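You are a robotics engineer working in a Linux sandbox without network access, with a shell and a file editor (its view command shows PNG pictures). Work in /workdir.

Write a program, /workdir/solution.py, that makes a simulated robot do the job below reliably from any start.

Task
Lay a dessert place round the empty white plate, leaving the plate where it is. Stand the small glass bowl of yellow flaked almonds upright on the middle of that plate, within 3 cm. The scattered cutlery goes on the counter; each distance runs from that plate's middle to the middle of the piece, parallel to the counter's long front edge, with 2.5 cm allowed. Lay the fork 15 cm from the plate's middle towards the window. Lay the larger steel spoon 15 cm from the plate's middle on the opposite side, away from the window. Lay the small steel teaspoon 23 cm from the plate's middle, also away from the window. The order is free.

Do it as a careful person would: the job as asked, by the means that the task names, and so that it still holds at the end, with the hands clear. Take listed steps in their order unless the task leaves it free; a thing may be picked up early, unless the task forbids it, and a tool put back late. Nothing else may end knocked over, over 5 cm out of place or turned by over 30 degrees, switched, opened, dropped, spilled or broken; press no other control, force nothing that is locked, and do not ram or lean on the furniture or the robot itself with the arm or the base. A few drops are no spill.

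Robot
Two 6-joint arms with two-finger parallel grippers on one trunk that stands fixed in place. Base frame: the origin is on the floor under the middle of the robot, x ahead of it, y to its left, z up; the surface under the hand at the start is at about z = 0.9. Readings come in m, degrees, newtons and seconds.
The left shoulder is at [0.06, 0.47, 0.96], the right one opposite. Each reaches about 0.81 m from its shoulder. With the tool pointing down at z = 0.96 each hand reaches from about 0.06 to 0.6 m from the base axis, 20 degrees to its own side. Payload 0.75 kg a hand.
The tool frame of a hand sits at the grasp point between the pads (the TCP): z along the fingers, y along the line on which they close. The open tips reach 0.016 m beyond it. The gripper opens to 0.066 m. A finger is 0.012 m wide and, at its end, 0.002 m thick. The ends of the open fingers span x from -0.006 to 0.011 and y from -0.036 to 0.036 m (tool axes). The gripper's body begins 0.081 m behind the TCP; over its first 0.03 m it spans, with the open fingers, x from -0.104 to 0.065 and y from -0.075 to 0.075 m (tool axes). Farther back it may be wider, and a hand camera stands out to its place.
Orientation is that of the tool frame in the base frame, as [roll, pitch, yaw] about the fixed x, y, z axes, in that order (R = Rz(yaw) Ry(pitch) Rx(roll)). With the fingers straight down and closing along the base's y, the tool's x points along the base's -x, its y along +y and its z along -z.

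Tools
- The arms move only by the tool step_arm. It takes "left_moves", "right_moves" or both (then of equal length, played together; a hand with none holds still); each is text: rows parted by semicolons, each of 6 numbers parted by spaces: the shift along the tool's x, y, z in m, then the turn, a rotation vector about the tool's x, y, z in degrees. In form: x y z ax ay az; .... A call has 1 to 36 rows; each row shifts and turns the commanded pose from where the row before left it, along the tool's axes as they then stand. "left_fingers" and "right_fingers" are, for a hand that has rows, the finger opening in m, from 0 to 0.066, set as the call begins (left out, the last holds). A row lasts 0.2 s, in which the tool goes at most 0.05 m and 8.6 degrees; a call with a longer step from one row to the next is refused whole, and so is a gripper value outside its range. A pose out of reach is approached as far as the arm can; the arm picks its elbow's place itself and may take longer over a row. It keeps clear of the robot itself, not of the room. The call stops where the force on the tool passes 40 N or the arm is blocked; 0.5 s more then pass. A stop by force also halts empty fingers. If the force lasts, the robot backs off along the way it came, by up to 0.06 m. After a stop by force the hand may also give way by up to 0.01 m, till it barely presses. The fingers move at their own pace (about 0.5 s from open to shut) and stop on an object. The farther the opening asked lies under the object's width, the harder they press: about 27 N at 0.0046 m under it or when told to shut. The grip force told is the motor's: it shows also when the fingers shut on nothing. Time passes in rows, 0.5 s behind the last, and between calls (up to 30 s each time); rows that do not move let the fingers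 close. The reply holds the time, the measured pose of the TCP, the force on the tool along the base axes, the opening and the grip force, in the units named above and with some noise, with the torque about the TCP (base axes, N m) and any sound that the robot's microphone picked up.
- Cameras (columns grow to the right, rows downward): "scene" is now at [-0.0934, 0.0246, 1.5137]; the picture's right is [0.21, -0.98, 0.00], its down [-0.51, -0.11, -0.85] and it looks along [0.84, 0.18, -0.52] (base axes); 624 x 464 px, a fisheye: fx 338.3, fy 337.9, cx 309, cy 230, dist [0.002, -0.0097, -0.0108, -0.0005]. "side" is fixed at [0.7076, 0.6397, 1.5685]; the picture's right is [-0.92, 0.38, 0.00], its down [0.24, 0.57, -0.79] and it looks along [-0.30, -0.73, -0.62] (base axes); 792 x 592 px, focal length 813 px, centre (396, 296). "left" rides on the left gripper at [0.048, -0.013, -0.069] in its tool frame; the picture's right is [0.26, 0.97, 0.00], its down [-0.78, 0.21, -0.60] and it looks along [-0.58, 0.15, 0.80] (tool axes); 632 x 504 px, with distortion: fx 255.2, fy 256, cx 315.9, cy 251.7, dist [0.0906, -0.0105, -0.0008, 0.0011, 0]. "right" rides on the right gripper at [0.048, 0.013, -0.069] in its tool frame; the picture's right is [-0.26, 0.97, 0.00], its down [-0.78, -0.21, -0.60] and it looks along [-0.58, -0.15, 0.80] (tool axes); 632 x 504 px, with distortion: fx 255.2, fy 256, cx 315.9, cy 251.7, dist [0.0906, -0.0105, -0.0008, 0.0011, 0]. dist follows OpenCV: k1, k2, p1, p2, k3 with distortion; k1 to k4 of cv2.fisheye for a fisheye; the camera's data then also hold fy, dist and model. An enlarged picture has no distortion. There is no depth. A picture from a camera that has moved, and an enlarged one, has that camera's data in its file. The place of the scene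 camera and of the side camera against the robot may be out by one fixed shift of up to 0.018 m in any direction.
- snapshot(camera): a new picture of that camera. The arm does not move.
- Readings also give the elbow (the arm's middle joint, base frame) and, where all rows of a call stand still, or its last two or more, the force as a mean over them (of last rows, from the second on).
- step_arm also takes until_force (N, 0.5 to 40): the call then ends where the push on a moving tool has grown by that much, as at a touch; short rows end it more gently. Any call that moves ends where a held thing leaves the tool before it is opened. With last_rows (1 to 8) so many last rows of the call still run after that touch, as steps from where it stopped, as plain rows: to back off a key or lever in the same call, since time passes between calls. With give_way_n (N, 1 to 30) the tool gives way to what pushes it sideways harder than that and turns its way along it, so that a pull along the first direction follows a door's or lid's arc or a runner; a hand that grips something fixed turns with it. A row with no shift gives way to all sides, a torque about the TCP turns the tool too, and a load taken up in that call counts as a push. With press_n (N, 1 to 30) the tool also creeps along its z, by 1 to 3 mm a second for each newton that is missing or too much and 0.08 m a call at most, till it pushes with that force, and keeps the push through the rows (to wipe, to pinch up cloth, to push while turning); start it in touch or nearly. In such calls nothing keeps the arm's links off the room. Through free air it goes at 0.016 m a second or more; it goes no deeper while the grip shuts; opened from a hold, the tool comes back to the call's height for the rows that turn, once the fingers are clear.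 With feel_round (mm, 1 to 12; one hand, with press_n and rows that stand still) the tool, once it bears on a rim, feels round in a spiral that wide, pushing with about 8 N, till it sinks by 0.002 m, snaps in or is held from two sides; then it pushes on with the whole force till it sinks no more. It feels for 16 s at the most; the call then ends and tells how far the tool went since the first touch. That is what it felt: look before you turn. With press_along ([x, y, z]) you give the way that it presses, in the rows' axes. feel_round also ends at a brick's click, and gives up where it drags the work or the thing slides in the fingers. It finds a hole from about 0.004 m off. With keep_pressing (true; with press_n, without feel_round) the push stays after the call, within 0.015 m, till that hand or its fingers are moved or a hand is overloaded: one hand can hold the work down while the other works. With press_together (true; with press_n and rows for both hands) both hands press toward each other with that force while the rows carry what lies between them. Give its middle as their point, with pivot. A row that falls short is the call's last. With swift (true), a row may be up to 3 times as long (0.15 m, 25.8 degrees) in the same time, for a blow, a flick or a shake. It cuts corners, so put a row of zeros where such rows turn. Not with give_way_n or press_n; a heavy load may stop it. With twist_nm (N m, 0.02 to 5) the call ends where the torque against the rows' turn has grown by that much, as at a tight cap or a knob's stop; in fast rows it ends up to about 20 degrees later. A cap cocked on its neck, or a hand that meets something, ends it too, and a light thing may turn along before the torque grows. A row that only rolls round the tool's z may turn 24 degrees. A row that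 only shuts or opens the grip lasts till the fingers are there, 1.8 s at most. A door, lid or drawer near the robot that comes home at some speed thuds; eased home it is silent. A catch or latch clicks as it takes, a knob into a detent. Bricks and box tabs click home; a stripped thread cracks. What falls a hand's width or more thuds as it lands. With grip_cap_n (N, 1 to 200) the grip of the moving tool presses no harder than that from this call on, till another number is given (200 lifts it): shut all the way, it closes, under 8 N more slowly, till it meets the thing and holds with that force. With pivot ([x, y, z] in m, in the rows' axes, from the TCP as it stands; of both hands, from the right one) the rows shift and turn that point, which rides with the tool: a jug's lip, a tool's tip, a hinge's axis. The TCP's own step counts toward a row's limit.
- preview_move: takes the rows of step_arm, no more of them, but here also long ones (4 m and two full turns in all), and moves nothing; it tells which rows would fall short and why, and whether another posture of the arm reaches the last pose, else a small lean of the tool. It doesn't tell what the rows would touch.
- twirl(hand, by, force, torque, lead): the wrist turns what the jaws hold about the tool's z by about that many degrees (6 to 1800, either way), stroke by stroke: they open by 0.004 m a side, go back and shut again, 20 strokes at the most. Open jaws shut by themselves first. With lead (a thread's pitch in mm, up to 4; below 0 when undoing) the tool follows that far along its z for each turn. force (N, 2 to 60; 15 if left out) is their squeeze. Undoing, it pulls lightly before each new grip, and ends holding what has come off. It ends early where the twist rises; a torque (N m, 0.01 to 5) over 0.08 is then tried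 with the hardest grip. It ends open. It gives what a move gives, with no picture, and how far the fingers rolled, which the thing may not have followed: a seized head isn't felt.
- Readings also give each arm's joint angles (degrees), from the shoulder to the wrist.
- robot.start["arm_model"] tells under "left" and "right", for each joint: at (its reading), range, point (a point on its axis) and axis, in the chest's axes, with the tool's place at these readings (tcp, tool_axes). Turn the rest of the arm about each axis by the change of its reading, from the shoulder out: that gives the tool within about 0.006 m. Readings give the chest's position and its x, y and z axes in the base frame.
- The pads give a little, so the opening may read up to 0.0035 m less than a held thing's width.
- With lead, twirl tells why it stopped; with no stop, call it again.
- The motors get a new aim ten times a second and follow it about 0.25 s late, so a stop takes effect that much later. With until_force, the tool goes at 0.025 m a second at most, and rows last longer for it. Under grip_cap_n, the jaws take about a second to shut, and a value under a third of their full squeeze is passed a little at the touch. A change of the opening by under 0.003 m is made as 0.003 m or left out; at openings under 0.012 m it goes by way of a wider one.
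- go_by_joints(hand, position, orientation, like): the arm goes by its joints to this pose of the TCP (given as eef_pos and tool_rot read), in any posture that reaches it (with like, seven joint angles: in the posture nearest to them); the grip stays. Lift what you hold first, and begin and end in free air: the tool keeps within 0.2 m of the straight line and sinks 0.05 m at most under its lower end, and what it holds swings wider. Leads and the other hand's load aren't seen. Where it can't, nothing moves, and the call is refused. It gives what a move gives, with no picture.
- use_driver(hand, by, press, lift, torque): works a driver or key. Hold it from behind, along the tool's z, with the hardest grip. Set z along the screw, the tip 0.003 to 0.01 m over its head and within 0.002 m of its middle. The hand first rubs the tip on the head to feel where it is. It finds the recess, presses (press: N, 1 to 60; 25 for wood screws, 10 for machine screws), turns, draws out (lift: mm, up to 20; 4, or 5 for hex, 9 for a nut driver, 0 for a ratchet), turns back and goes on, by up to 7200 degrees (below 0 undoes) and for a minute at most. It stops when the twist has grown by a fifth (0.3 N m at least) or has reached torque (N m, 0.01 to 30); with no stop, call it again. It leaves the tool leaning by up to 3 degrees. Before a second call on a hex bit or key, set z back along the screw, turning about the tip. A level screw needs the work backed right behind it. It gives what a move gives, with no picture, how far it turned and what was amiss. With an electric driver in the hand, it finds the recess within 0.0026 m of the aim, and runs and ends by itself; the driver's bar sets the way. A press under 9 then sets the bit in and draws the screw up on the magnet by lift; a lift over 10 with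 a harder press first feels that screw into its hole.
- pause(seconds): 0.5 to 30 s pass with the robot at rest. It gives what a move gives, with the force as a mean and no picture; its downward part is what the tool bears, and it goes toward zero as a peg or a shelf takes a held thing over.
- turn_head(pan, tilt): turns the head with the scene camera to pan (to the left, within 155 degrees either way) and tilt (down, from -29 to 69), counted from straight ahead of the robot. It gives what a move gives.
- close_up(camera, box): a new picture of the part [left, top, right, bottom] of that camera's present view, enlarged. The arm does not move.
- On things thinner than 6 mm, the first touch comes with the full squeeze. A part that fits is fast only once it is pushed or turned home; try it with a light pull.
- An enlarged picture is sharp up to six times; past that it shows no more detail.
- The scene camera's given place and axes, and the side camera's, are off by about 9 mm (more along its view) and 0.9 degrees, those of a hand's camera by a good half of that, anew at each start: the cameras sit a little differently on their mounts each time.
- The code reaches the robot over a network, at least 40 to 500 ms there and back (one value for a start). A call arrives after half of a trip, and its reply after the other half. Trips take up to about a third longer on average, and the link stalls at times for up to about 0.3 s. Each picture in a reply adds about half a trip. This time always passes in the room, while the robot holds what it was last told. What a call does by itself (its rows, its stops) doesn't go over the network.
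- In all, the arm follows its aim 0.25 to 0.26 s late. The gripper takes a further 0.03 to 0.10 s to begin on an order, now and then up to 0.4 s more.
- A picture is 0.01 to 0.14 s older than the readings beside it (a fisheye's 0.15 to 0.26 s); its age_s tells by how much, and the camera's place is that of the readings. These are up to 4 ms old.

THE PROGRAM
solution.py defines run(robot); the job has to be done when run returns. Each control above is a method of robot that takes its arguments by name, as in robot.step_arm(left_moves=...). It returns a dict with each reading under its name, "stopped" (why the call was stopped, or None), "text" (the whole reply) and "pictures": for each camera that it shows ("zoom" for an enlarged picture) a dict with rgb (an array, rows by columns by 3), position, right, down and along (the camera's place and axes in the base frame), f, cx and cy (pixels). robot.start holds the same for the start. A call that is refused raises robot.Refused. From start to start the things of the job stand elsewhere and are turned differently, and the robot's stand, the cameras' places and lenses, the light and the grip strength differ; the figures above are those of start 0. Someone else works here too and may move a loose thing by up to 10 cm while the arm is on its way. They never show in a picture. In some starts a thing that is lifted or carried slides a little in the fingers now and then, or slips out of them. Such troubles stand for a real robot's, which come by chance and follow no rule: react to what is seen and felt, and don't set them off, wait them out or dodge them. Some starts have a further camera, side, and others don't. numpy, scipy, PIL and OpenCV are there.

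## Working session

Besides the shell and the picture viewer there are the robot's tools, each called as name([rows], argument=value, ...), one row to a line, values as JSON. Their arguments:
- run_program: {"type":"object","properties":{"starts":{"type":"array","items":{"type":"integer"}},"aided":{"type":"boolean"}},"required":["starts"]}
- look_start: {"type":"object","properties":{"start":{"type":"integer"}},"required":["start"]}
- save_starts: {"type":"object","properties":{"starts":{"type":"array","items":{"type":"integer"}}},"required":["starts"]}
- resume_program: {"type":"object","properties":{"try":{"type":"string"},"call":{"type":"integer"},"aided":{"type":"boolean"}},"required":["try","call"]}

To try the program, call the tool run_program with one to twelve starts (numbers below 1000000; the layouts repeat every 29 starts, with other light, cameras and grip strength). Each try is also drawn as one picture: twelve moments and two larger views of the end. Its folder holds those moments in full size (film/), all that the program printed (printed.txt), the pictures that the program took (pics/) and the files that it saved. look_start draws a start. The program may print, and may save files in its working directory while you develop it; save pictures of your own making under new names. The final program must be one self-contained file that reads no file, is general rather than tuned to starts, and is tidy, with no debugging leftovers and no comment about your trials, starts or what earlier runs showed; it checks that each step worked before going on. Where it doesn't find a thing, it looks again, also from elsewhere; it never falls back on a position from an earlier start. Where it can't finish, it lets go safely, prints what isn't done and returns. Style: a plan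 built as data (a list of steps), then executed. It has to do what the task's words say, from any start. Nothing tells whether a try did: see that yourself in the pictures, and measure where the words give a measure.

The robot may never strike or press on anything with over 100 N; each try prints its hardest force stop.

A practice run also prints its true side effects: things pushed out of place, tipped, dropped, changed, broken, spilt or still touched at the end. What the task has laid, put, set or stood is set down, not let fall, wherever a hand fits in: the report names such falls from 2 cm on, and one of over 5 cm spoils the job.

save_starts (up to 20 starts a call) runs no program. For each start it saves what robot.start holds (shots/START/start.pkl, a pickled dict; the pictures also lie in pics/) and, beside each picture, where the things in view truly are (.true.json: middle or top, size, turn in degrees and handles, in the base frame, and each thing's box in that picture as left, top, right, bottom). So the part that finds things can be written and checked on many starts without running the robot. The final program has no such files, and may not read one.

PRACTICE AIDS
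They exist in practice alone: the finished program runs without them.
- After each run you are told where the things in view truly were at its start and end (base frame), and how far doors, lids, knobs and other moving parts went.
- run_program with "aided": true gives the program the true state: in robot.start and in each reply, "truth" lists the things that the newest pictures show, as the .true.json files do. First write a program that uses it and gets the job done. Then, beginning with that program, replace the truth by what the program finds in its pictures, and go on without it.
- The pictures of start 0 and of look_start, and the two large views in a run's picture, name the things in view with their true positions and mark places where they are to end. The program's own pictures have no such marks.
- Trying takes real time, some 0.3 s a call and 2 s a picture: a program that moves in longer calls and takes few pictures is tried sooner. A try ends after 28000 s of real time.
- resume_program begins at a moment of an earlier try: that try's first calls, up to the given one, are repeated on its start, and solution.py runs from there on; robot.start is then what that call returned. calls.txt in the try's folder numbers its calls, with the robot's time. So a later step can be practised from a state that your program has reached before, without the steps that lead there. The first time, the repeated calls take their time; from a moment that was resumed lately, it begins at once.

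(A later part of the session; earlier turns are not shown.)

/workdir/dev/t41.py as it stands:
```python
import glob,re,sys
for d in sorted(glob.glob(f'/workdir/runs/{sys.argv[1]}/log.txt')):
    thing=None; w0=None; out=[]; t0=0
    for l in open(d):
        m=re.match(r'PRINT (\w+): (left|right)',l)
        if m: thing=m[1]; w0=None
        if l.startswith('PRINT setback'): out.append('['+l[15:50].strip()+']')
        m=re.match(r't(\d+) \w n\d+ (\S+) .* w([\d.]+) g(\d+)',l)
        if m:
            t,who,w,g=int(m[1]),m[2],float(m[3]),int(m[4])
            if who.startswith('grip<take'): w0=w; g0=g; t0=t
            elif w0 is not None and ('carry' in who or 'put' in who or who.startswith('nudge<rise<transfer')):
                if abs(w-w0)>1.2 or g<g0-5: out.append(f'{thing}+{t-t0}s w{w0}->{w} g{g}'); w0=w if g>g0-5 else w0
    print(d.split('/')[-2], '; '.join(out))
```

run_program(starts=[60,68,69,70,71,72,73,74,75,77])

```text
start 60: the program ran to its end; ended at 463 s after 329 calls; force stops 0; side effects: none; picture: runs/020_start60/film.png
truly, at the start (base frame, m): smoked glass bowl middle [0.739, -0.258, 0.926], turned -90.0 degrees; side plate middle [0.593, 0.067, 0.91], turned -90.0 degrees; fork middle [0.372, 0.167, 0.911], turned -75.0 degrees; kitchen counter top [0.735, -0.45, 0.9], turned -90.0 degrees; spoon middle [0.358, -0.195, 0.909], turned 70.0 degrees; teaspoon middle [0.512, -0.312, 0.907], turned -30.0 degrees; whisk middle [0.625, -0.78, 0.927], turned 86.0 degrees; wooden spoon middle [0.567, -1.02, 0.908], turned 92.0 degrees
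truly, at the end (base frame, m): smoked glass bowl middle [0.599, 0.06, 0.933], turned -67.0 degrees; side plate middle [0.593, 0.067, 0.91], turned -90.0 degrees; fork middle [0.592, 0.219, 0.911], turned 1.0 degrees; kitchen counter top [0.735, -0.45, 0.9], turned -90.0 degrees; spoon middle [0.593, -0.079, 0.909], turned 3.0 degrees; teaspoon middle [0.595, -0.164, 0.907], turned -1.0 degrees
truly, parts that move: top counter drawer slides from 0 (shut) to 475 (open) mm: 0 at the start, 0 to 0 on the way, 0 at the end; baking cupboard door turns from 0 (shut) to 108 (open) degrees: 0 at the start, 0 to 0 on the way, 0 at the end; second counter drawer slides from 0 (shut) to 475 (open) mm: 0 at the start, 0 to 0 on the way, 0 at the end
bowl: right hand, to x 0.340, y -0.000
bowl: left hand, to x 0.591, y 0.069
fork: left hand, to x 0.592, y 0.219
spoon: right hand, to x 0.591, y -0.081
teaspoon: right hand, to x 0.591, y -0.161
done: the place is laid

start 68: the program ran to its end; ended at 345 s after 247 calls; force stops 0; side effects: none; picture: runs/020_start68/film.png
truly, at the start (base frame, m): smoked glass bowl middle [0.689, -0.208, 0.926], turned -90.0 degrees; side plate middle [0.522, 0.058, 0.91], turned -90.0 degrees; fork middle [0.292, 0.158, 0.911], turned -75.0 degrees; kitchen counter top [0.685, -0.4, 0.9], turned -90.0 degrees; spoon middle [0.291, -0.136, 0.909], turned 70.0 degrees; teaspoon middle [0.523, -0.248, 0.907], turned -30.0 degrees
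truly, at the end (base frame, m): smoked glass bowl middle [0.535, 0.064, 0.933], turned -67.0 degrees; side plate middle [0.522, 0.058, 0.91], turned -90.0 degrees; fork middle [0.52, 0.209, 0.911], turned 1.0 degrees; kitchen counter top [0.685, -0.4, 0.9], turned -90.0 degrees; spoon middle [0.526, -0.088, 0.909], turned 0.0 degrees; teaspoon middle [0.523, -0.169, 0.907], turned 1.0 degrees; top counter drawer middle [0.482, -0.4, 0.771], slid to 0.0 (shut 0.0, open 0.475); fluted glass bowl middle [0.659, -0.443, 0.928], turned -90.0 degrees
truly, parts that move: top counter drawer slides from 0 (shut) to 475 (open) mm: 0 at the start, 0 to 0 on the way, 0 at the end; baking cupboard door turns from 0 (shut) to 108 (open) degrees: 0 at the start, 0 to 0 on the way, 0 at the end; second counter drawer slides from 0 (shut) to 475 (open) mm: 0 at the start, 0 to 0 on the way, 0 at the end
fork: left hand, to x 0.525, y 0.210
teaspoon: right hand, to x 0.523, y -0.170
bowl: right hand, to x 0.524, y 0.060
spoon: right hand, to x 0.523, y -0.091
done: the place is laid

start 69: the program ran to its end; ended at 407 s after 304 calls; force stops 0; side effects: none; picture: runs/020_start69/film.png
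truly, at the start (base frame, m): smoked glass bowl middle [0.689, -0.208, 0.926], turned -90.0 degrees; side plate middle [0.517, -0.04, 0.91], turned -90.0 degrees; fork middle [0.351, 0.249, 0.911], turned -75.0 degrees; kitchen counter top [0.685, -0.4, 0.9], turned -90.0 degrees; spoon middle [0.341, -0.05, 0.909], turned 70.0 degrees; teaspoon middle [0.338, -0.315, 0.907], turned -30.0 degrees
truly, at the end (base frame, m): smoked glass bowl middle [0.525, -0.035, 0.933], turned -44.0 degrees; side plate middle [0.517, -0.04, 0.91], turned -90.0 degrees; fork middle [0.518, 0.111, 0.911], turned 0.0 degrees; kitchen counter top [0.685, -0.4, 0.9], turned -90.0 degrees; spoon middle [0.518, -0.192, 0.909], turned 0.0 degrees; teaspoon middle [0.517, -0.271, 0.907], turned 1.0 degrees; top counter drawer middle [0.482, -0.4, 0.771], slid to 0.0 (shut 0.0, open 0.475); fluted glass bowl middle [0.659, -0.443, 0.928], turned -90.0 degrees
truly, parts that move: top counter drawer slides from 0 (shut) to 475 (open) mm: 0 at the start, 0 to 0 on the way, 0 at the end; baking cupboard door turns from 0 (shut) to 108 (open) degrees: 0 at the start, 0 to 0 on the way, 0 at the end; second counter drawer slides from 0 (shut) to 475 (open) mm: 0 at the start, 0 to 0 on the way, 0 at the end
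bowl: right hand, to x 0.519, y -0.042
fork: left hand, to x 0.520, y 0.108
spoon: right hand, to x 0.519, y -0.192
teaspoon: right hand, to x 0.519, y -0.272
spoon: right hand, to x 0.519, y -0.192
done: the place is laid

start 70: the program ran to its end; ended at 488 s after 404 calls; force stops 0; side effects: none; picture: runs/020_start70/film.png
truly, at the start (base frame, m): smoked glass bowl middle [0.689, -0.159, 0.926], turned -90.0 degrees; side plate middle [0.533, 0.248, 0.91], turned -90.0 degrees; fork middle [0.335, 0.228, 0.911], turned -75.0 degrees; kitchen counter top [0.685, -0.35, 0.9], turned -90.0 degrees; spoon middle [0.279, 0.013, 0.909], turned 70.0 degrees; teaspoon middle [0.468, -0.301, 0.907], turned -30.0 degrees; whisk middle [0.575, -0.68, 0.927], turned 86.0 degrees; wooden spoon middle [0.517, -0.92, 0.908], turned 92.0 degrees; fluted glass bowl middle [0.7, -0.525, 0.928], turned -83.0 degrees; hob heat dial middle [0.668, -0.93, 0.937], turned to 210.0 degrees (shut 210.0, open 0.0); fluted glass bowl middle [0.659, -0.394, 0.928], turned -90.0 degrees
truly, at the end (base frame, m): smoked glass bowl middle [0.533, 0.244, 0.933], turned -97.0 degrees; side plate middle [0.533, 0.248, 0.91], turned -90.0 degrees; fork middle [0.533, 0.398, 0.911], turned 0.0 degrees; kitchen counter top [0.685, -0.35, 0.9], turned -90.0 degrees; spoon middle [0.532, 0.099, 0.909], turned -1.0 degrees; teaspoon middle [0.534, 0.02, 0.907], turned 0.0 degrees
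truly, parts that move: hob heat dial turns from 210 (shut) to 0 (open) degrees: 210 at the start, 210 to 210 on the way, 210 at the end; top counter drawer slides from 0 (shut) to 475 (open) mm: 0 at the start, 0 to 0 on the way, 0 at the end; baking cupboard door turns from 0 (shut) to 108 (open) degrees: 0 at the start, 0 to 0 on the way, 0 at the end; second counter drawer slides from 0 (shut) to 475 (open) mm: 0 at the start, 0 to 0 on the way, 0 at the end
bowl: right hand, to x 0.410, y -0.035
bowl: left hand, to x 0.534, y 0.250
setback: the left arm stopped: stopped in row 3 (left hand): the held thing left the tool; the commanded pose is now the measured one
bowl: left hand, to x 0.534, y 0.251
fork: left hand, to x 0.534, y 0.401
spoon: left hand, to x 0.534, y 0.101
teaspoon: right hand, to x 0.410, y -0.105
teaspoon: left hand, to x 0.534, y 0.021
done: the place is laid

start 71: the program ran to its end; ended at 348 s after 251 calls; force stops 0; side effects: none; picture: runs/020_start71/film.png
truly, at the start (base frame, m): smoked glass bowl middle [0.689, -0.258, 0.926], turned -90.0 degrees; side plate middle [0.505, 0.091, 0.91], turned -90.0 degrees; fork middle [0.304, 0.145, 0.911], turned -75.0 degrees; kitchen counter top [0.685, -0.45, 0.9], turned -90.0 degrees; spoon middle [0.362, -0.154, 0.909], turned 70.0 degrees; teaspoon middle [0.454, -0.436, 0.907], turned -30.0 degrees; whisk middle [0.575, -0.78, 0.927], turned 86.0 degrees; wooden spoon middle [0.517, -1.02, 0.908], turned 92.0 degrees
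truly, at the end (base frame, m): smoked glass bowl middle [0.523, 0.097, 0.933], turned -36.0 degrees; side plate middle [0.505, 0.091, 0.91], turned -90.0 degrees; fork middle [0.505, 0.242, 0.911], turned 0.0 degrees; kitchen counter top [0.685, -0.45, 0.9], turned -90.0 degrees; spoon middle [0.509, -0.058, 0.909], turned -1.0 degrees; teaspoon middle [0.508, -0.139, 0.907], turned 0.0 degrees; top counter drawer middle [0.482, -0.45, 0.771], slid to 0.0 (shut 0.0, open 0.475); fluted glass bowl middle [0.659, -0.493, 0.928], turned -90.0 degrees
truly, parts that move: top counter drawer slides from 0 (shut) to 475 (open) mm: 0 at the start, 0 to 0 on the way, 0 at the end; baking cupboard door turns from 0 (shut) to 108 (open) degrees: 0 at the start, 0 to 0 on the way, 0 at the end; second counter drawer slides from 0 (shut) to 475 (open) mm: 0 at the start, 0 to 0 on the way, 0 at the end
fork: left hand, to x 0.507, y 0.241
teaspoon: right hand, to x 0.506, y -0.139
bowl: right hand, to x 0.506, y 0.091
spoon: right hand, to x 0.505, y -0.059
done: the place is laid

start 72: the program ran to its end; ended at 537 s after 368 calls; force stops 0; side effects: none; picture: runs/020_start72/film.png
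truly, at the start (base frame, m): smoked glass bowl middle [0.689, -0.308, 0.926], turned -90.0 degrees; side plate middle [0.537, 0.09, 0.91], turned -90.0 degrees; fork middle [0.368, 0.155, 0.911], turned -75.0 degrees; kitchen counter top [0.685, -0.5, 0.9], turned -90.0 degrees; spoon middle [0.37, -0.112, 0.909], turned 70.0 degrees; teaspoon middle [0.485, -0.463, 0.907], turned -30.0 degrees; whisk middle [0.575, -0.83, 0.927], turned 86.0 degrees; wooden spoon middle [0.517, -1.07, 0.908], turned 92.0 degrees
truly, at the end (base frame, m): smoked glass bowl middle [0.537, 0.087, 0.933], turned -18.0 degrees; side plate middle [0.537, 0.09, 0.91], turned -90.0 degrees; fork middle [0.534, 0.24, 0.911], turned 1.0 degrees; kitchen counter top [0.685, -0.5, 0.9], turned -90.0 degrees; spoon middle [0.541, -0.058, 0.909], turned 0.0 degrees; teaspoon middle [0.543, -0.14, 0.907], turned 0.0 degrees; window handle middle [0.524, 0.679, 1.447], turned to 0.0 degrees (shut 0.0, open 90.0); top counter drawer middle [0.482, -0.5, 0.771], slid to 0.0 (shut 0.0, open 0.475); banana middle [0.65, 0.52, 0.919], turned 0.0 degrees
truly, parts that move: window handle turns from 0 (shut) to 90 (open) degrees: 0 at the start, 0 to 0 on the way, 0 at the end; top counter drawer slides from 0 (shut) to 475 (open) mm: 0 at the start, 0 to 0 on the way, 0 at the end; baking cupboard door turns from 0 (shut) to 108 (open) degrees: 0 at the start, 0 to 0 on the way, 0 at the end
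fork: left hand, to x 0.539, y 0.241
bowl: right hand, to x 0.340, y 0.070
setback: the right arm stopped: stopped in row 3 (right hand): the held thing left the tool; the commanded pose is now the measured one
teaspoon: right hand, to x 0.540, y -0.139
setback: the teaspoon is not where it was
teaspoon: right hand, to x 0.540, y -0.139
bowl: right hand, to x 0.340, y 0.070
bowl: left hand, to x 0.539, y 0.091
spoon: right hand, to x 0.540, y -0.059
done: the place is laid

start 73: the program ran to its end; ended at 400 s after 353 calls; force stops 0; side effects: none; picture: runs/020_start73/film.png
truly, at the start (base frame, m): smoked glass bowl middle [0.689, -0.208, 0.926], turned -90.0 degrees; side plate middle [0.549, 0.121, 0.91], turned -90.0 degrees; fork middle [0.352, 0.199, 0.911], turned -75.0 degrees; kitchen counter top [0.685, -0.4, 0.9], turned -90.0 degrees; spoon middle [0.331, -0.082, 0.909], turned 70.0 degrees; teaspoon middle [0.41, -0.334, 0.907], turned -30.0 degrees; whisk middle [0.575, -0.73, 0.927], turned 86.0 degrees; wooden spoon middle [0.517, -0.97, 0.908], turned 92.0 degrees; fluted glass bowl middle [0.7, -0.575, 0.928], turned -83.0 degrees
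truly, at the end (base frame, m): smoked glass bowl middle [0.556, 0.109, 0.933], turned -46.0 degrees; side plate middle [0.549, 0.121, 0.91], turned -90.0 degrees; fork middle [0.551, 0.27, 0.911], turned 0.0 degrees; kitchen counter top [0.685, -0.4, 0.9], turned -90.0 degrees; spoon middle [0.553, -0.02, 0.909], turned 2.0 degrees; teaspoon middle [0.551, -0.107, 0.907], turned -1.0 degrees; fluted glass bowl middle [0.659, -0.443, 0.928], turned -90.0 degrees; top counter drawer middle [0.482, -0.4, 0.771], slid to 0.0 (shut 0.0, open 0.475)
truly, parts that move: top counter drawer slides from 0 (shut) to 475 (open) mm: 0 at the start, 0 to 0 on the way, 0 at the end; baking cupboard door turns from 0 (shut) to 108 (open) degrees: 0 at the start, 0 to 0 on the way, 0 at the end; second counter drawer slides from 0 (shut) to 475 (open) mm: 0 at the start, 0 to 0 on the way, 0 at the end
bowl: right hand, to x 0.410, y -0.140
bowl: left hand, to x 0.553, y 0.122
fork: left hand, to x 0.554, y 0.272
setback: the fork is not where it was
fork: left hand, to x 0.554, y 0.272
spoon: right hand, to x 0.553, y -0.028
teaspoon: right hand, to x 0.552, y -0.108
done: the place is laid

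start 74: the program ran to its end; ended at 460 s after 314 calls; force stops 0; side effects: none; picture: runs/020_start74/film.png
truly, at the start (base frame, m): smoked glass bowl middle [0.689, -0.208, 0.926], turned -90.0 degrees; side plate middle [0.522, 0.096, 0.91], turned -90.0 degrees; fork middle [0.353, 0.285, 0.911], turned -75.0 degrees; kitchen counter top [0.685, -0.4, 0.9], turned -90.0 degrees; spoon middle [0.427, -0.125, 0.909], turned 70.0 degrees; teaspoon middle [0.324, -0.311, 0.907], turned -30.0 degrees; whisk middle [0.575, -0.73, 0.927], turned 86.0 degrees; wooden spoon middle [0.517, -0.97, 0.908], turned 92.0 degrees; fluted glass bowl middle [0.7, -0.575, 0.928], turned -83.0 degrees
truly, at the end (base frame, m): smoked glass bowl middle [0.526, 0.094, 0.933], turned 30.0 degrees; side plate middle [0.522, 0.096, 0.91], turned -90.0 degrees; fork middle [0.521, 0.245, 0.911], turned 0.0 degrees; kitchen counter top [0.685, -0.4, 0.9], turned -90.0 degrees; spoon middle [0.522, -0.051, 0.909], turned 0.0 degrees; teaspoon middle [0.523, -0.132, 0.907], turned 2.0 degrees; top counter drawer middle [0.482, -0.4, 0.771], slid to 0.0 (shut 0.0, open 0.475)
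truly, parts that move: top counter drawer slides from 0 (shut) to 475 (open) mm: 0 at the start, 0 to 0 on the way, 0 at the end; baking cupboard door turns from 0 (shut) to 108 (open) degrees: 0 at the start, 0 to 0 on the way, 0 at the end; second counter drawer slides from 0 (shut) to 475 (open) mm: 0 at the start, 0 to 0 on the way, 0 at the end
bowl: right hand, to x 0.340, y -0.000
bowl: left hand, to x 0.524, y 0.096
fork: left hand, to x 0.525, y 0.246
setback: the fork is not where it was
fork: left hand, to x 0.525, y 0.246
spoon: right hand, to x 0.524, y -0.054
teaspoon: right hand, to x 0.524, y -0.134
done: the place is laid

start 75: the program ran to its end; ended at 462 s after 311 calls; force stops 0; side effects: none; picture: runs/020_start75/film.png
truly, at the start (base frame, m): smoked glass bowl middle [0.689, -0.308, 0.926], turned -90.0 degrees; side plate middle [0.59, 0.069, 0.91], turned -90.0 degrees; fork middle [0.373, 0.028, 0.911], turned -75.0 degrees; kitchen counter top [0.685, -0.5, 0.9], turned -90.0 degrees; spoon middle [0.309, -0.185, 0.909], turned 70.0 degrees; teaspoon middle [0.394, -0.491, 0.907], turned -30.0 degrees; whisk middle [0.575, -0.83, 0.927], turned 86.0 degrees; wooden spoon middle [0.517, -1.07, 0.908], turned 92.0 degrees
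truly, at the end (base frame, m): smoked glass bowl middle [0.598, 0.063, 0.933], turned 43.0 degrees; side plate middle [0.59, 0.069, 0.91], turned -90.0 degrees; fork middle [0.593, 0.217, 0.911], turned -1.0 degrees; kitchen counter top [0.685, -0.5, 0.9], turned -90.0 degrees; spoon middle [0.596, -0.079, 0.909], turned 0.0 degrees; teaspoon middle [0.594, -0.16, 0.907], turned 1.0 degrees; top counter drawer middle [0.482, -0.5, 0.771], slid to 0.0 (shut 0.0, open 0.475); window handle middle [0.524, 0.679, 1.447], turned to 0.0 degrees (shut 0.0, open 90.0)
truly, parts that move: top counter drawer slides from 0 (shut) to 475 (open) mm: 0 at the start, 0 to 0 on the way, 0 at the end; baking cupboard door turns from 0 (shut) to 108 (open) degrees: 0 at the start, 0 to 0 on the way, 0 at the end; window handle turns from 0 (shut) to 90 (open) degrees: 0 at the start, 0 to 0 on the way, 0 at the end; second counter drawer slides from 0 (shut) to 475 (open) mm: 0 at the start, 0 to 0 on the way, 0 at the end
fork: left hand, to x 0.596, y 0.217
bowl: right hand, to x 0.445, y -0.035
bowl: left hand, to x 0.596, y 0.067
spoon: right hand, to x 0.596, y -0.083
teaspoon: right hand, to x 0.596, y -0.163
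done: the place is laid

start 77: the program ran to its end; ended at 409 s after 351 calls; force stops 0; side effects: none; picture: runs/020_start77/film.png
truly, at the start (base frame, m): smoked glass bowl middle [0.689, -0.259, 0.926], turned -90.0 degrees; side plate middle [0.574, 0.07, 0.91], turned -90.0 degrees; fork middle [0.316, 0.023, 0.911], turned -75.0 degrees; kitchen counter top [0.685, -0.45, 0.9], turned -90.0 degrees; spoon middle [0.288, -0.21, 0.909], turned 70.0 degrees; teaspoon middle [0.489, -0.35, 0.907], turned -30.0 degrees; whisk middle [0.575, -0.78, 0.927], turned 86.0 degrees
truly, at the end (base frame, m): smoked glass bowl middle [0.583, 0.067, 0.933], turned 48.0 degrees; side plate middle [0.574, 0.07, 0.91], turned -90.0 degrees; fork middle [0.574, 0.219, 0.911], turned 0.0 degrees; kitchen counter top [0.685, -0.45, 0.9], turned -90.0 degrees; spoon middle [0.578, -0.08, 0.909], turned 0.0 degrees; teaspoon middle [0.576, -0.159, 0.907], turned 0.0 degrees; top counter drawer middle [0.482, -0.45, 0.771], slid to 0.0 (shut 0.0, open 0.475); fluted glass bowl middle [0.658, -0.494, 0.928], turned -90.0 degrees
truly, parts that move: top counter drawer slides from 0 (shut) to 475 (open) mm: 0 at the start, 0 to 0 on the way, 0 at the end; baking cupboard door turns from 0 (shut) to 108 (open) degrees: 0 at the start, 0 to 0 on the way, 0 at the end; second counter drawer slides from 0 (shut) to 475 (open) mm: 0 at the start, 0 to 0 on the way, 0 at the end
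bowl: right hand, to x 0.375, y 0.140
bowl: left hand, to x 0.576, y 0.072
fork: left hand, to x 0.576, y 0.222
spoon: right hand, to x 0.577, y -0.078
setback: the right arm stopped: stopped in row 2 (right hand): the held thing left the tool; the commanded pose is now the measured one
spoon: right hand, to x 0.577, y -0.078
teaspoon: right hand, to x 0.577, y -0.158
done: the place is laid
```

```bash
cd /workdir; python3 dev/t41.py '020*'; for s in 70 72; do echo == $s; grep -v "^   MOUNT" runs/020_start$s/log.txt | grep -B9 -A3 -m1 "stopped in row" | cut -c1-215; grep SURVEY runs/020_start$s/log.txt | head -4| cut -c1-100; done; echo == 69;  grep -E "SURVEY|TAKEN|release" runs/020_start69/log.txt | cut -c1-220
```

```text
020_start60 
020_start68 
020_start69 spoon+27s w7.3->1.4 g33
020_start70 bowl+3s w2.7->0.0 g0; [the left arm stopped: stopped in ro]
020_start71 
020_start72 bowl+4s w3.6->0.0 g25; [the right arm stopped: stopped in r]; [the teaspoon is not where it was]
020_start73 [the fork is not where it was]
020_start74 [the fork is not where it was]
020_start75 
020_start77 spoon+6s w7.0->0.0 g24; [the right arm stopped: stopped in r]
== 70
   NEAR bowl (array([-0.8,  1.3,  0. ]), 0.0, 'rock', 0)
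t121 l n2 follow<go<close_in<take aim [ 415.7   33.5 1003.9] lag [-0.3  0.  -9.7] rotlag [0.9 0.8 0.2] true [416.   39.1 994.9] rot [-16.8  -1.7  10. ] w40.0 g0 F[ 12.6 -13.6   5.7] 
   LOOK #11 close_in<take<transfer<execute n93 shift [0.3 5.5 0.6] turn [ 1.9  0.5 -2.6] true [415.7  39.  994.8]  0.5s
   NEAR bowl (array([ 0.2, -0.8,  0. ]), 0.0, 'rock', 0)
t123 l n5 follow<go<take<transfer aim [418.2  24.8 969.5] lag [0.5 1.  7.6] rotlag [-0.5 -0.5 -0. ] true [419.   31.3 977.7] rot [-17.6  -2.5   9.6] w40.0 g0 F[ 2.4 -1.5  6.4] 
t124 l n4 follow<go<settle<take aim [418.2  20.  938.8] lag [0.2 1.9 4.3] rotlag [-0.  -0.1 -0.3] true [418.7  27.4 943.7] rot [-15.4  -1.1   9.7] w40.0 g0 F[-11.4  13.6  -1.3] 
t128 l n6 grip<take<transfer<execute aim [418.2  20.  938.8] lag [1.2 0.7 1.9] rotlag [-0.   0.  -0.1] true [419.7  26.2 941.3] rot [-15.4  -1.    9.9] w2.7 g14 F[-11.   12.   -0.6] 
   TAKEN bowl error [-0.7  1.1  5.6] dz -5.7 rot [-0.6  0.3 -0. ] w2.7
t129 l n3 nudge<rise<transfer<execute aim [418.2  20.  970.8] lag [  0.8   1.  -25. ] rotlag [ 2.   1.6 -0. ] true [419.3  26.5 946.4] rot [-15.9  -1.4  10. ] w2.7 g14 F[ 9.4 -9.7 -6.4] 
t131 l n3 nudge<rise<transfer<execute aim [419.2  19.4 976.1] lag [0. 0. 0.] rotlag [0. 0. 0.] true [419.5  24.9 976.7] rot [-18.3  -2.7   9.7] w0.0 g0 F[-7.5  9.2 -4. ] stopped in row 3 (left hand): the held thing 
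t133 l n3 release<let_go<transfer<execute aim [419.2  19.4 976.1] lag [0.  0.1 0.1] rotlag [0. 0. 0.] true [419.5  25.  976.8] rot [-18.3  -2.7   9.7] w40.0 g0 F[-6.2  7.5 -4.4] 
t134 l n4 nudge<rise<let_go<transfer aim [ 419.2   19.4 1021.1] lag [  0.6  -1.1 -19.3] rotlag [ 1.6  1.  -0.1] true [ 420.1   23.8 1002.4] rot [-20.4  -4.1   9.4] w40.0 g0 F[ 1.7 -1.4 -7.8] 
t135 l n2 nudge<rise<let_go<transfer aim [ 419.2   19.4 1040.5] lag [  0.5  -1.3 -19.2] rotlag [ 1.5  1.  -0.1] true [ 420.    23.6 1021.9] rot [-22.2  -5.1   9.3] w40.0 g0 F[ 2.1 -1.1 -8.5] 
SURVEY {'plate': [534.0, 250.0, 900.0, 0], 'bowl': [689.0, -160.0, 900.0, 0], 'fork': [333.0, 227.0,
SURVEY {'plate': [534.0, 250.0, 900.0, 0], 'bowl': [424.0, -25.0, 900.0, 0], 'fork': [333.0, 227.0, 
SURVEY {'plate': [534.0, 251.0, 900.0, 0], 'bowl': [432.0, -36.0, 900.0, 0], 'fork': [333.0, 227.0, 
SURVEY {'plate': [534.0, 250.0, 900.0, 0], 'bowl': [532.0, 247.0, 907.0, 0], 'fork': [333.0, 227.0, 
== 72
t120 r n3 follow<go<close_in<take aim [ 625.7 -319.9  979.1] lag [ 0.3 -0.6  2.6] rotlag [-1.1 -0.4  0.4] true [ 625.2 -316.   984.1] rot [-15.6 -18.3  99. ] w40.0 g0 F[5.1 1.9 7. ] 
   LOOK #11 close_in<take<transfer<execute n24 shift [-0.7  4.6  2.5] turn [-1.4 -1.  -2.3] true [ 625.3 -315.9  984.2]  0.4s
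   NEAR bowl (array([-0.8,  0.2,  0. ]), 0.0, 'rock', 0)
t122 r n4 follow<go<take<transfer aim [ 633.9 -317.9  955. ] lag [-0.8 -1.1  0.5] rotlag [-1.  -0.2  0.2] true [ 632.4 -314.4  958. ] rot [-15.1 -18.3  98.5] w40.0 g0 F[6.4 1.9 7.3] 
t124 r n2 follow<go<settle<take aim [ 640.  -316.6  944.1] lag [-4.1 -2.7 -3.6] rotlag [-1.2  0.5 -0.1] true [ 635.2 -314.7  943. ] rot [-14.9 -17.5  98.6] w40.0 g0 F[-21.6  -6.2  -1.9] 
t125 r n2 follow<go<settle<take aim [ 643.3 -314.9  948.1] lag [-3.4 -3.7 -4.9] rotlag [-1.4  0.6 -0.3] true [ 639.2 -314.   945.7] rot [-15.5 -18.1  98.6] w40.0 g0 F[-26.3  -7.3  -3.4] 
t129 r n6 grip<take<transfer<execute aim [ 643.3 -314.9  948.1] lag [-2.2 -2.2 -6.7] rotlag [-1.2  0.6  0. ] true [ 640.4 -312.5  943.9] rot [-15.3 -18.3  98.9] w3.6 g14 F[2.6 0.2 2.9] 
   TAKEN bowl error [-0.2 -0.7  3.6] dz -3.1 rot [-0.1 -0.  -0.1] w3.6
t131 r n3 nudge<rise<transfer<execute aim [ 643.3 -314.9  980.1] lag [ -2.2  -2.3 -35.9] rotlag [-1.9  3.3 -0. ] true [ 640.4 -312.6  946.7] rot [-15.4 -18.4  98.8] w3.6 g14 F[ -0.8   0.3 -11.4] 
t133 r n3 nudge<rise<transfer<execute aim [ 642.9 -316.3  978.6] lag [0. 0. 0.] rotlag [0. 0. 0.] true [ 642.2 -311.7  981.1] rot [-17.5 -21.4  98.5] w0.0 g25 F[2.1 1.3 1.7] stopped in row 3 (right hand): the held t
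t135 r n3 release<let_go<transfer<execute aim [ 642.9 -316.3  978.6] lag [ 0.   0.  -0.1] rotlag [0. 0. 0.] true [ 642.2 -311.7  981. ] rot [-17.5 -21.4  98.5] w40.0 g0 F[2.9 0.3 1.3] 
t136 r n4 nudge<rise<let_go<transfer aim [ 642.9 -316.3 1023.6] lag [  0.9  -0.2 -21.2] rotlag [-0.6  2.1 -0.1] true [ 643.1 -311.9 1004.9] rot [-19.  -23.3  98.2] w40.0 g0 F[ -1.7  -0.2 -10.8] 
t137 r n2 nudge<rise<let_go<transfer aim [ 642.9 -316.3 1044.7] lag [  0.2  -0.9 -21.5] rotlag [-0.8  2.2 -0. ] true [ 642.4 -312.6 1025.7] rot [-20.5 -24.9  98. ] w40.0 g0 F[ 6.2  2.3 -4.7] 
SURVEY {'plate': [539.0, 91.0, 900.0, 0], 'bowl': [690.0, -307.0, 900.0, 0], 'fork': [368.0, 152.0, 
SURVEY {'plate': [538.0, 91.0, 900.0, 0], 'bowl': [690.0, -307.0, 900.0, 0], 'fork': [533.0, 241.0, 
SURVEY {'plate': [539.0, 91.0, 900.0, 0], 'bowl': [751.0, -283.0, 900.0, 0], 'fork': [534.0, 241.0, 
SURVEY {'plate': [539.0, 91.0, 900.0, 0], 'bowl': [751.0, -283.0, 900.0, 0], 'fork': [534.0, 241.0, 
== 69
SURVEY {'plate': [519.0, -42.0, 900.0, 0], 'bowl': [688.0, -210.0, 900.0, 0], 'fork': [352.0, 246.0, 900.0, -76], 'spoon': [342.0, -50.0, 900.0, 70], 'teaspoon': [339.0, -314.0, 900.0, -31]}
   TAKEN bowl error [-1.2  1.   1.4] dz -0.4 rot [-0.2  0.1 -0.2] w3.6
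t83 r n3 release<let_go<transfer<execute aim [540.4 -84.9 946.1] lag [ 1.6 -0.2  3.3] rotlag [ 0.3 -0.  -0.1] true [542.5 -89.2 948.3] rot [ 25.8 -21.9  15.3] w39.5 g0 F[0.6 0.7 4.1] 
SURVEY {'plate': [519.0, -42.0, 900.0, 0], 'bowl': [524.0, -35.0, 907.0, 0], 'fork': [352.0, 246.0, 900.0, -76], 'spoon': [342.0, -50.0, 900.0, 70], 'teaspoon': [339.0, -314.0, 900.0, -30]}
   TAKEN fork error [0.1 1.3 0.1] dz -0.1 rot [-0.2 -0.3 -0.5] w6.7
t156 l n3 release<let_go<transfer<execute aim [507.8 113.4 913.9] lag [ 0.9 -0.1  4.8] rotlag [-0.4 -0.3 -0.4] true [509.2 110.2 918.3] rot [  0.1 -18.4  -0.4] w33.3 g0 F[ 6.8 -6.6  5.2] 
SURVEY {'plate': [519.0, -42.0, 900.0, 0], 'bowl': [524.0, -35.0, 907.0, 0], 'fork': [522.0, 109.0, 900.0, 0], 'spoon': [342.0, -50.0, 900.0, 70], 'teaspoon': [339.0, -314.0, 900.0, -30]}
   TAKEN spoon error [ 0.4 -0.2  0.1] dz -0.1 rot [-0.2  0.1 -0.1] w7.3
t238 r n3 release<let_go<transfer<execute aim [ 508.1 -191.3  916.8] lag [1.  0.  4.2] rotlag [ 0.6 -0.  -0.1] true [ 509.4 -192.4  921.1] rot [ 0.3 -1.7  0.2] w34.4 g0 F[-9.  -4.9 -0.4] 
SURVEY {'plate': [519.0, -42.0, 900.0, 0], 'bowl': [524.0, -35.0, 907.0, 0], 'fork': [522.0, 109.0, 900.0, 0], 'spoon': [519.0, -185.0, 901.0, 29, 17], 'teaspoon': [339.0, -314.0, 900.0, -30]}
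   TAKEN teaspoon error [-0.2 -0.4  0.1] dz -0.1 rot [-0.1 -0.3 -0.3] w5.3
t311 r n3 release<let_go<transfer<execute aim [ 511.3 -272.9  912.9] lag [1.3 7.4 3.2] rotlag [ 1.3 -0.3  0.5] true [ 512.9 -265.7  916.2] rot [ 1.4 -0.9  1.1] w33.6 g0 F[5.1 4.5 6.5] 
SURVEY {'plate': [519.0, -42.0, 900.0, 0], 'bowl': [524.0, -35.0, 907.0, 0], 'fork': [522.0, 109.0, 900.0, 0], 'spoon': [519.0, -184.0, 901.0, 29, 17], 'teaspoon': [518.0, -271.0, 900.0, 1]}
   TAKEN spoon error [-0.1  1.2 -5.1] dz 5.2 rot [-0.1 -2.1 -0.7] w7.0
t383 r n3 release<let_go<transfer<execute aim [ 508.9 -193.   917.1] lag [0.9 1.2 3.3] rotlag [0.6 0.  0.3] true [ 510.  -192.9  920.6] rot [-0.4  0.1  0.1] w34.2 g0 F[-12.5  -8.1  -1.2] 
SURVEY {'plate': [519.0, -42.0, 900.0, 0], 'bowl': [524.0, -35.0, 907.0, 0], 'fork': [522.0, 109.0, 900.0, 0], 'spoon': [519.0, -192.0, 900.0, -1], 'teaspoon': [518.0, -271.0, 900.0, 1]}
```

```bash
cd /workdir; ls; ls dev; wc -l dev/main.py
```

```text
dev
pics
runs
shots
solution.py
start0
base.py
callno.py
core0.py
data.py
debug.py
det.py
e1.py
ed.py
exp1.py
exp2.py
exp3.py
kin.py
lay.py
main.py
mk.sh
mont.py
prep.py
runview.py
short.sh
solution_dbg_backup.py
surv.py
surveys.pkl
sv.py
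t1.py
t10.py
t11.py
t12.py
t13.py
t14.py
t15.py
t16.py
t17.py
t18.py
t19.py
t2.py
t20.py
t21.py
t22.py
t23.py
t24.py
t25.py
t26.py
t27.py
t28.py
t29.py
t3.py
t30.py
t31.py
t32.py
t33.py
t34.py
t35.py
t36.py
t37.py
t38.py
t39.py
t4.py
t40.py
t41.py
t42.py
t43.py
t44.py
t45.py
t46.py
t47.py
t48.py
t49.py
t5.py
t6.py
t7.py
t8.py
t9.py
v.png
v2.png
vis.py
1236 dev/main.py
```

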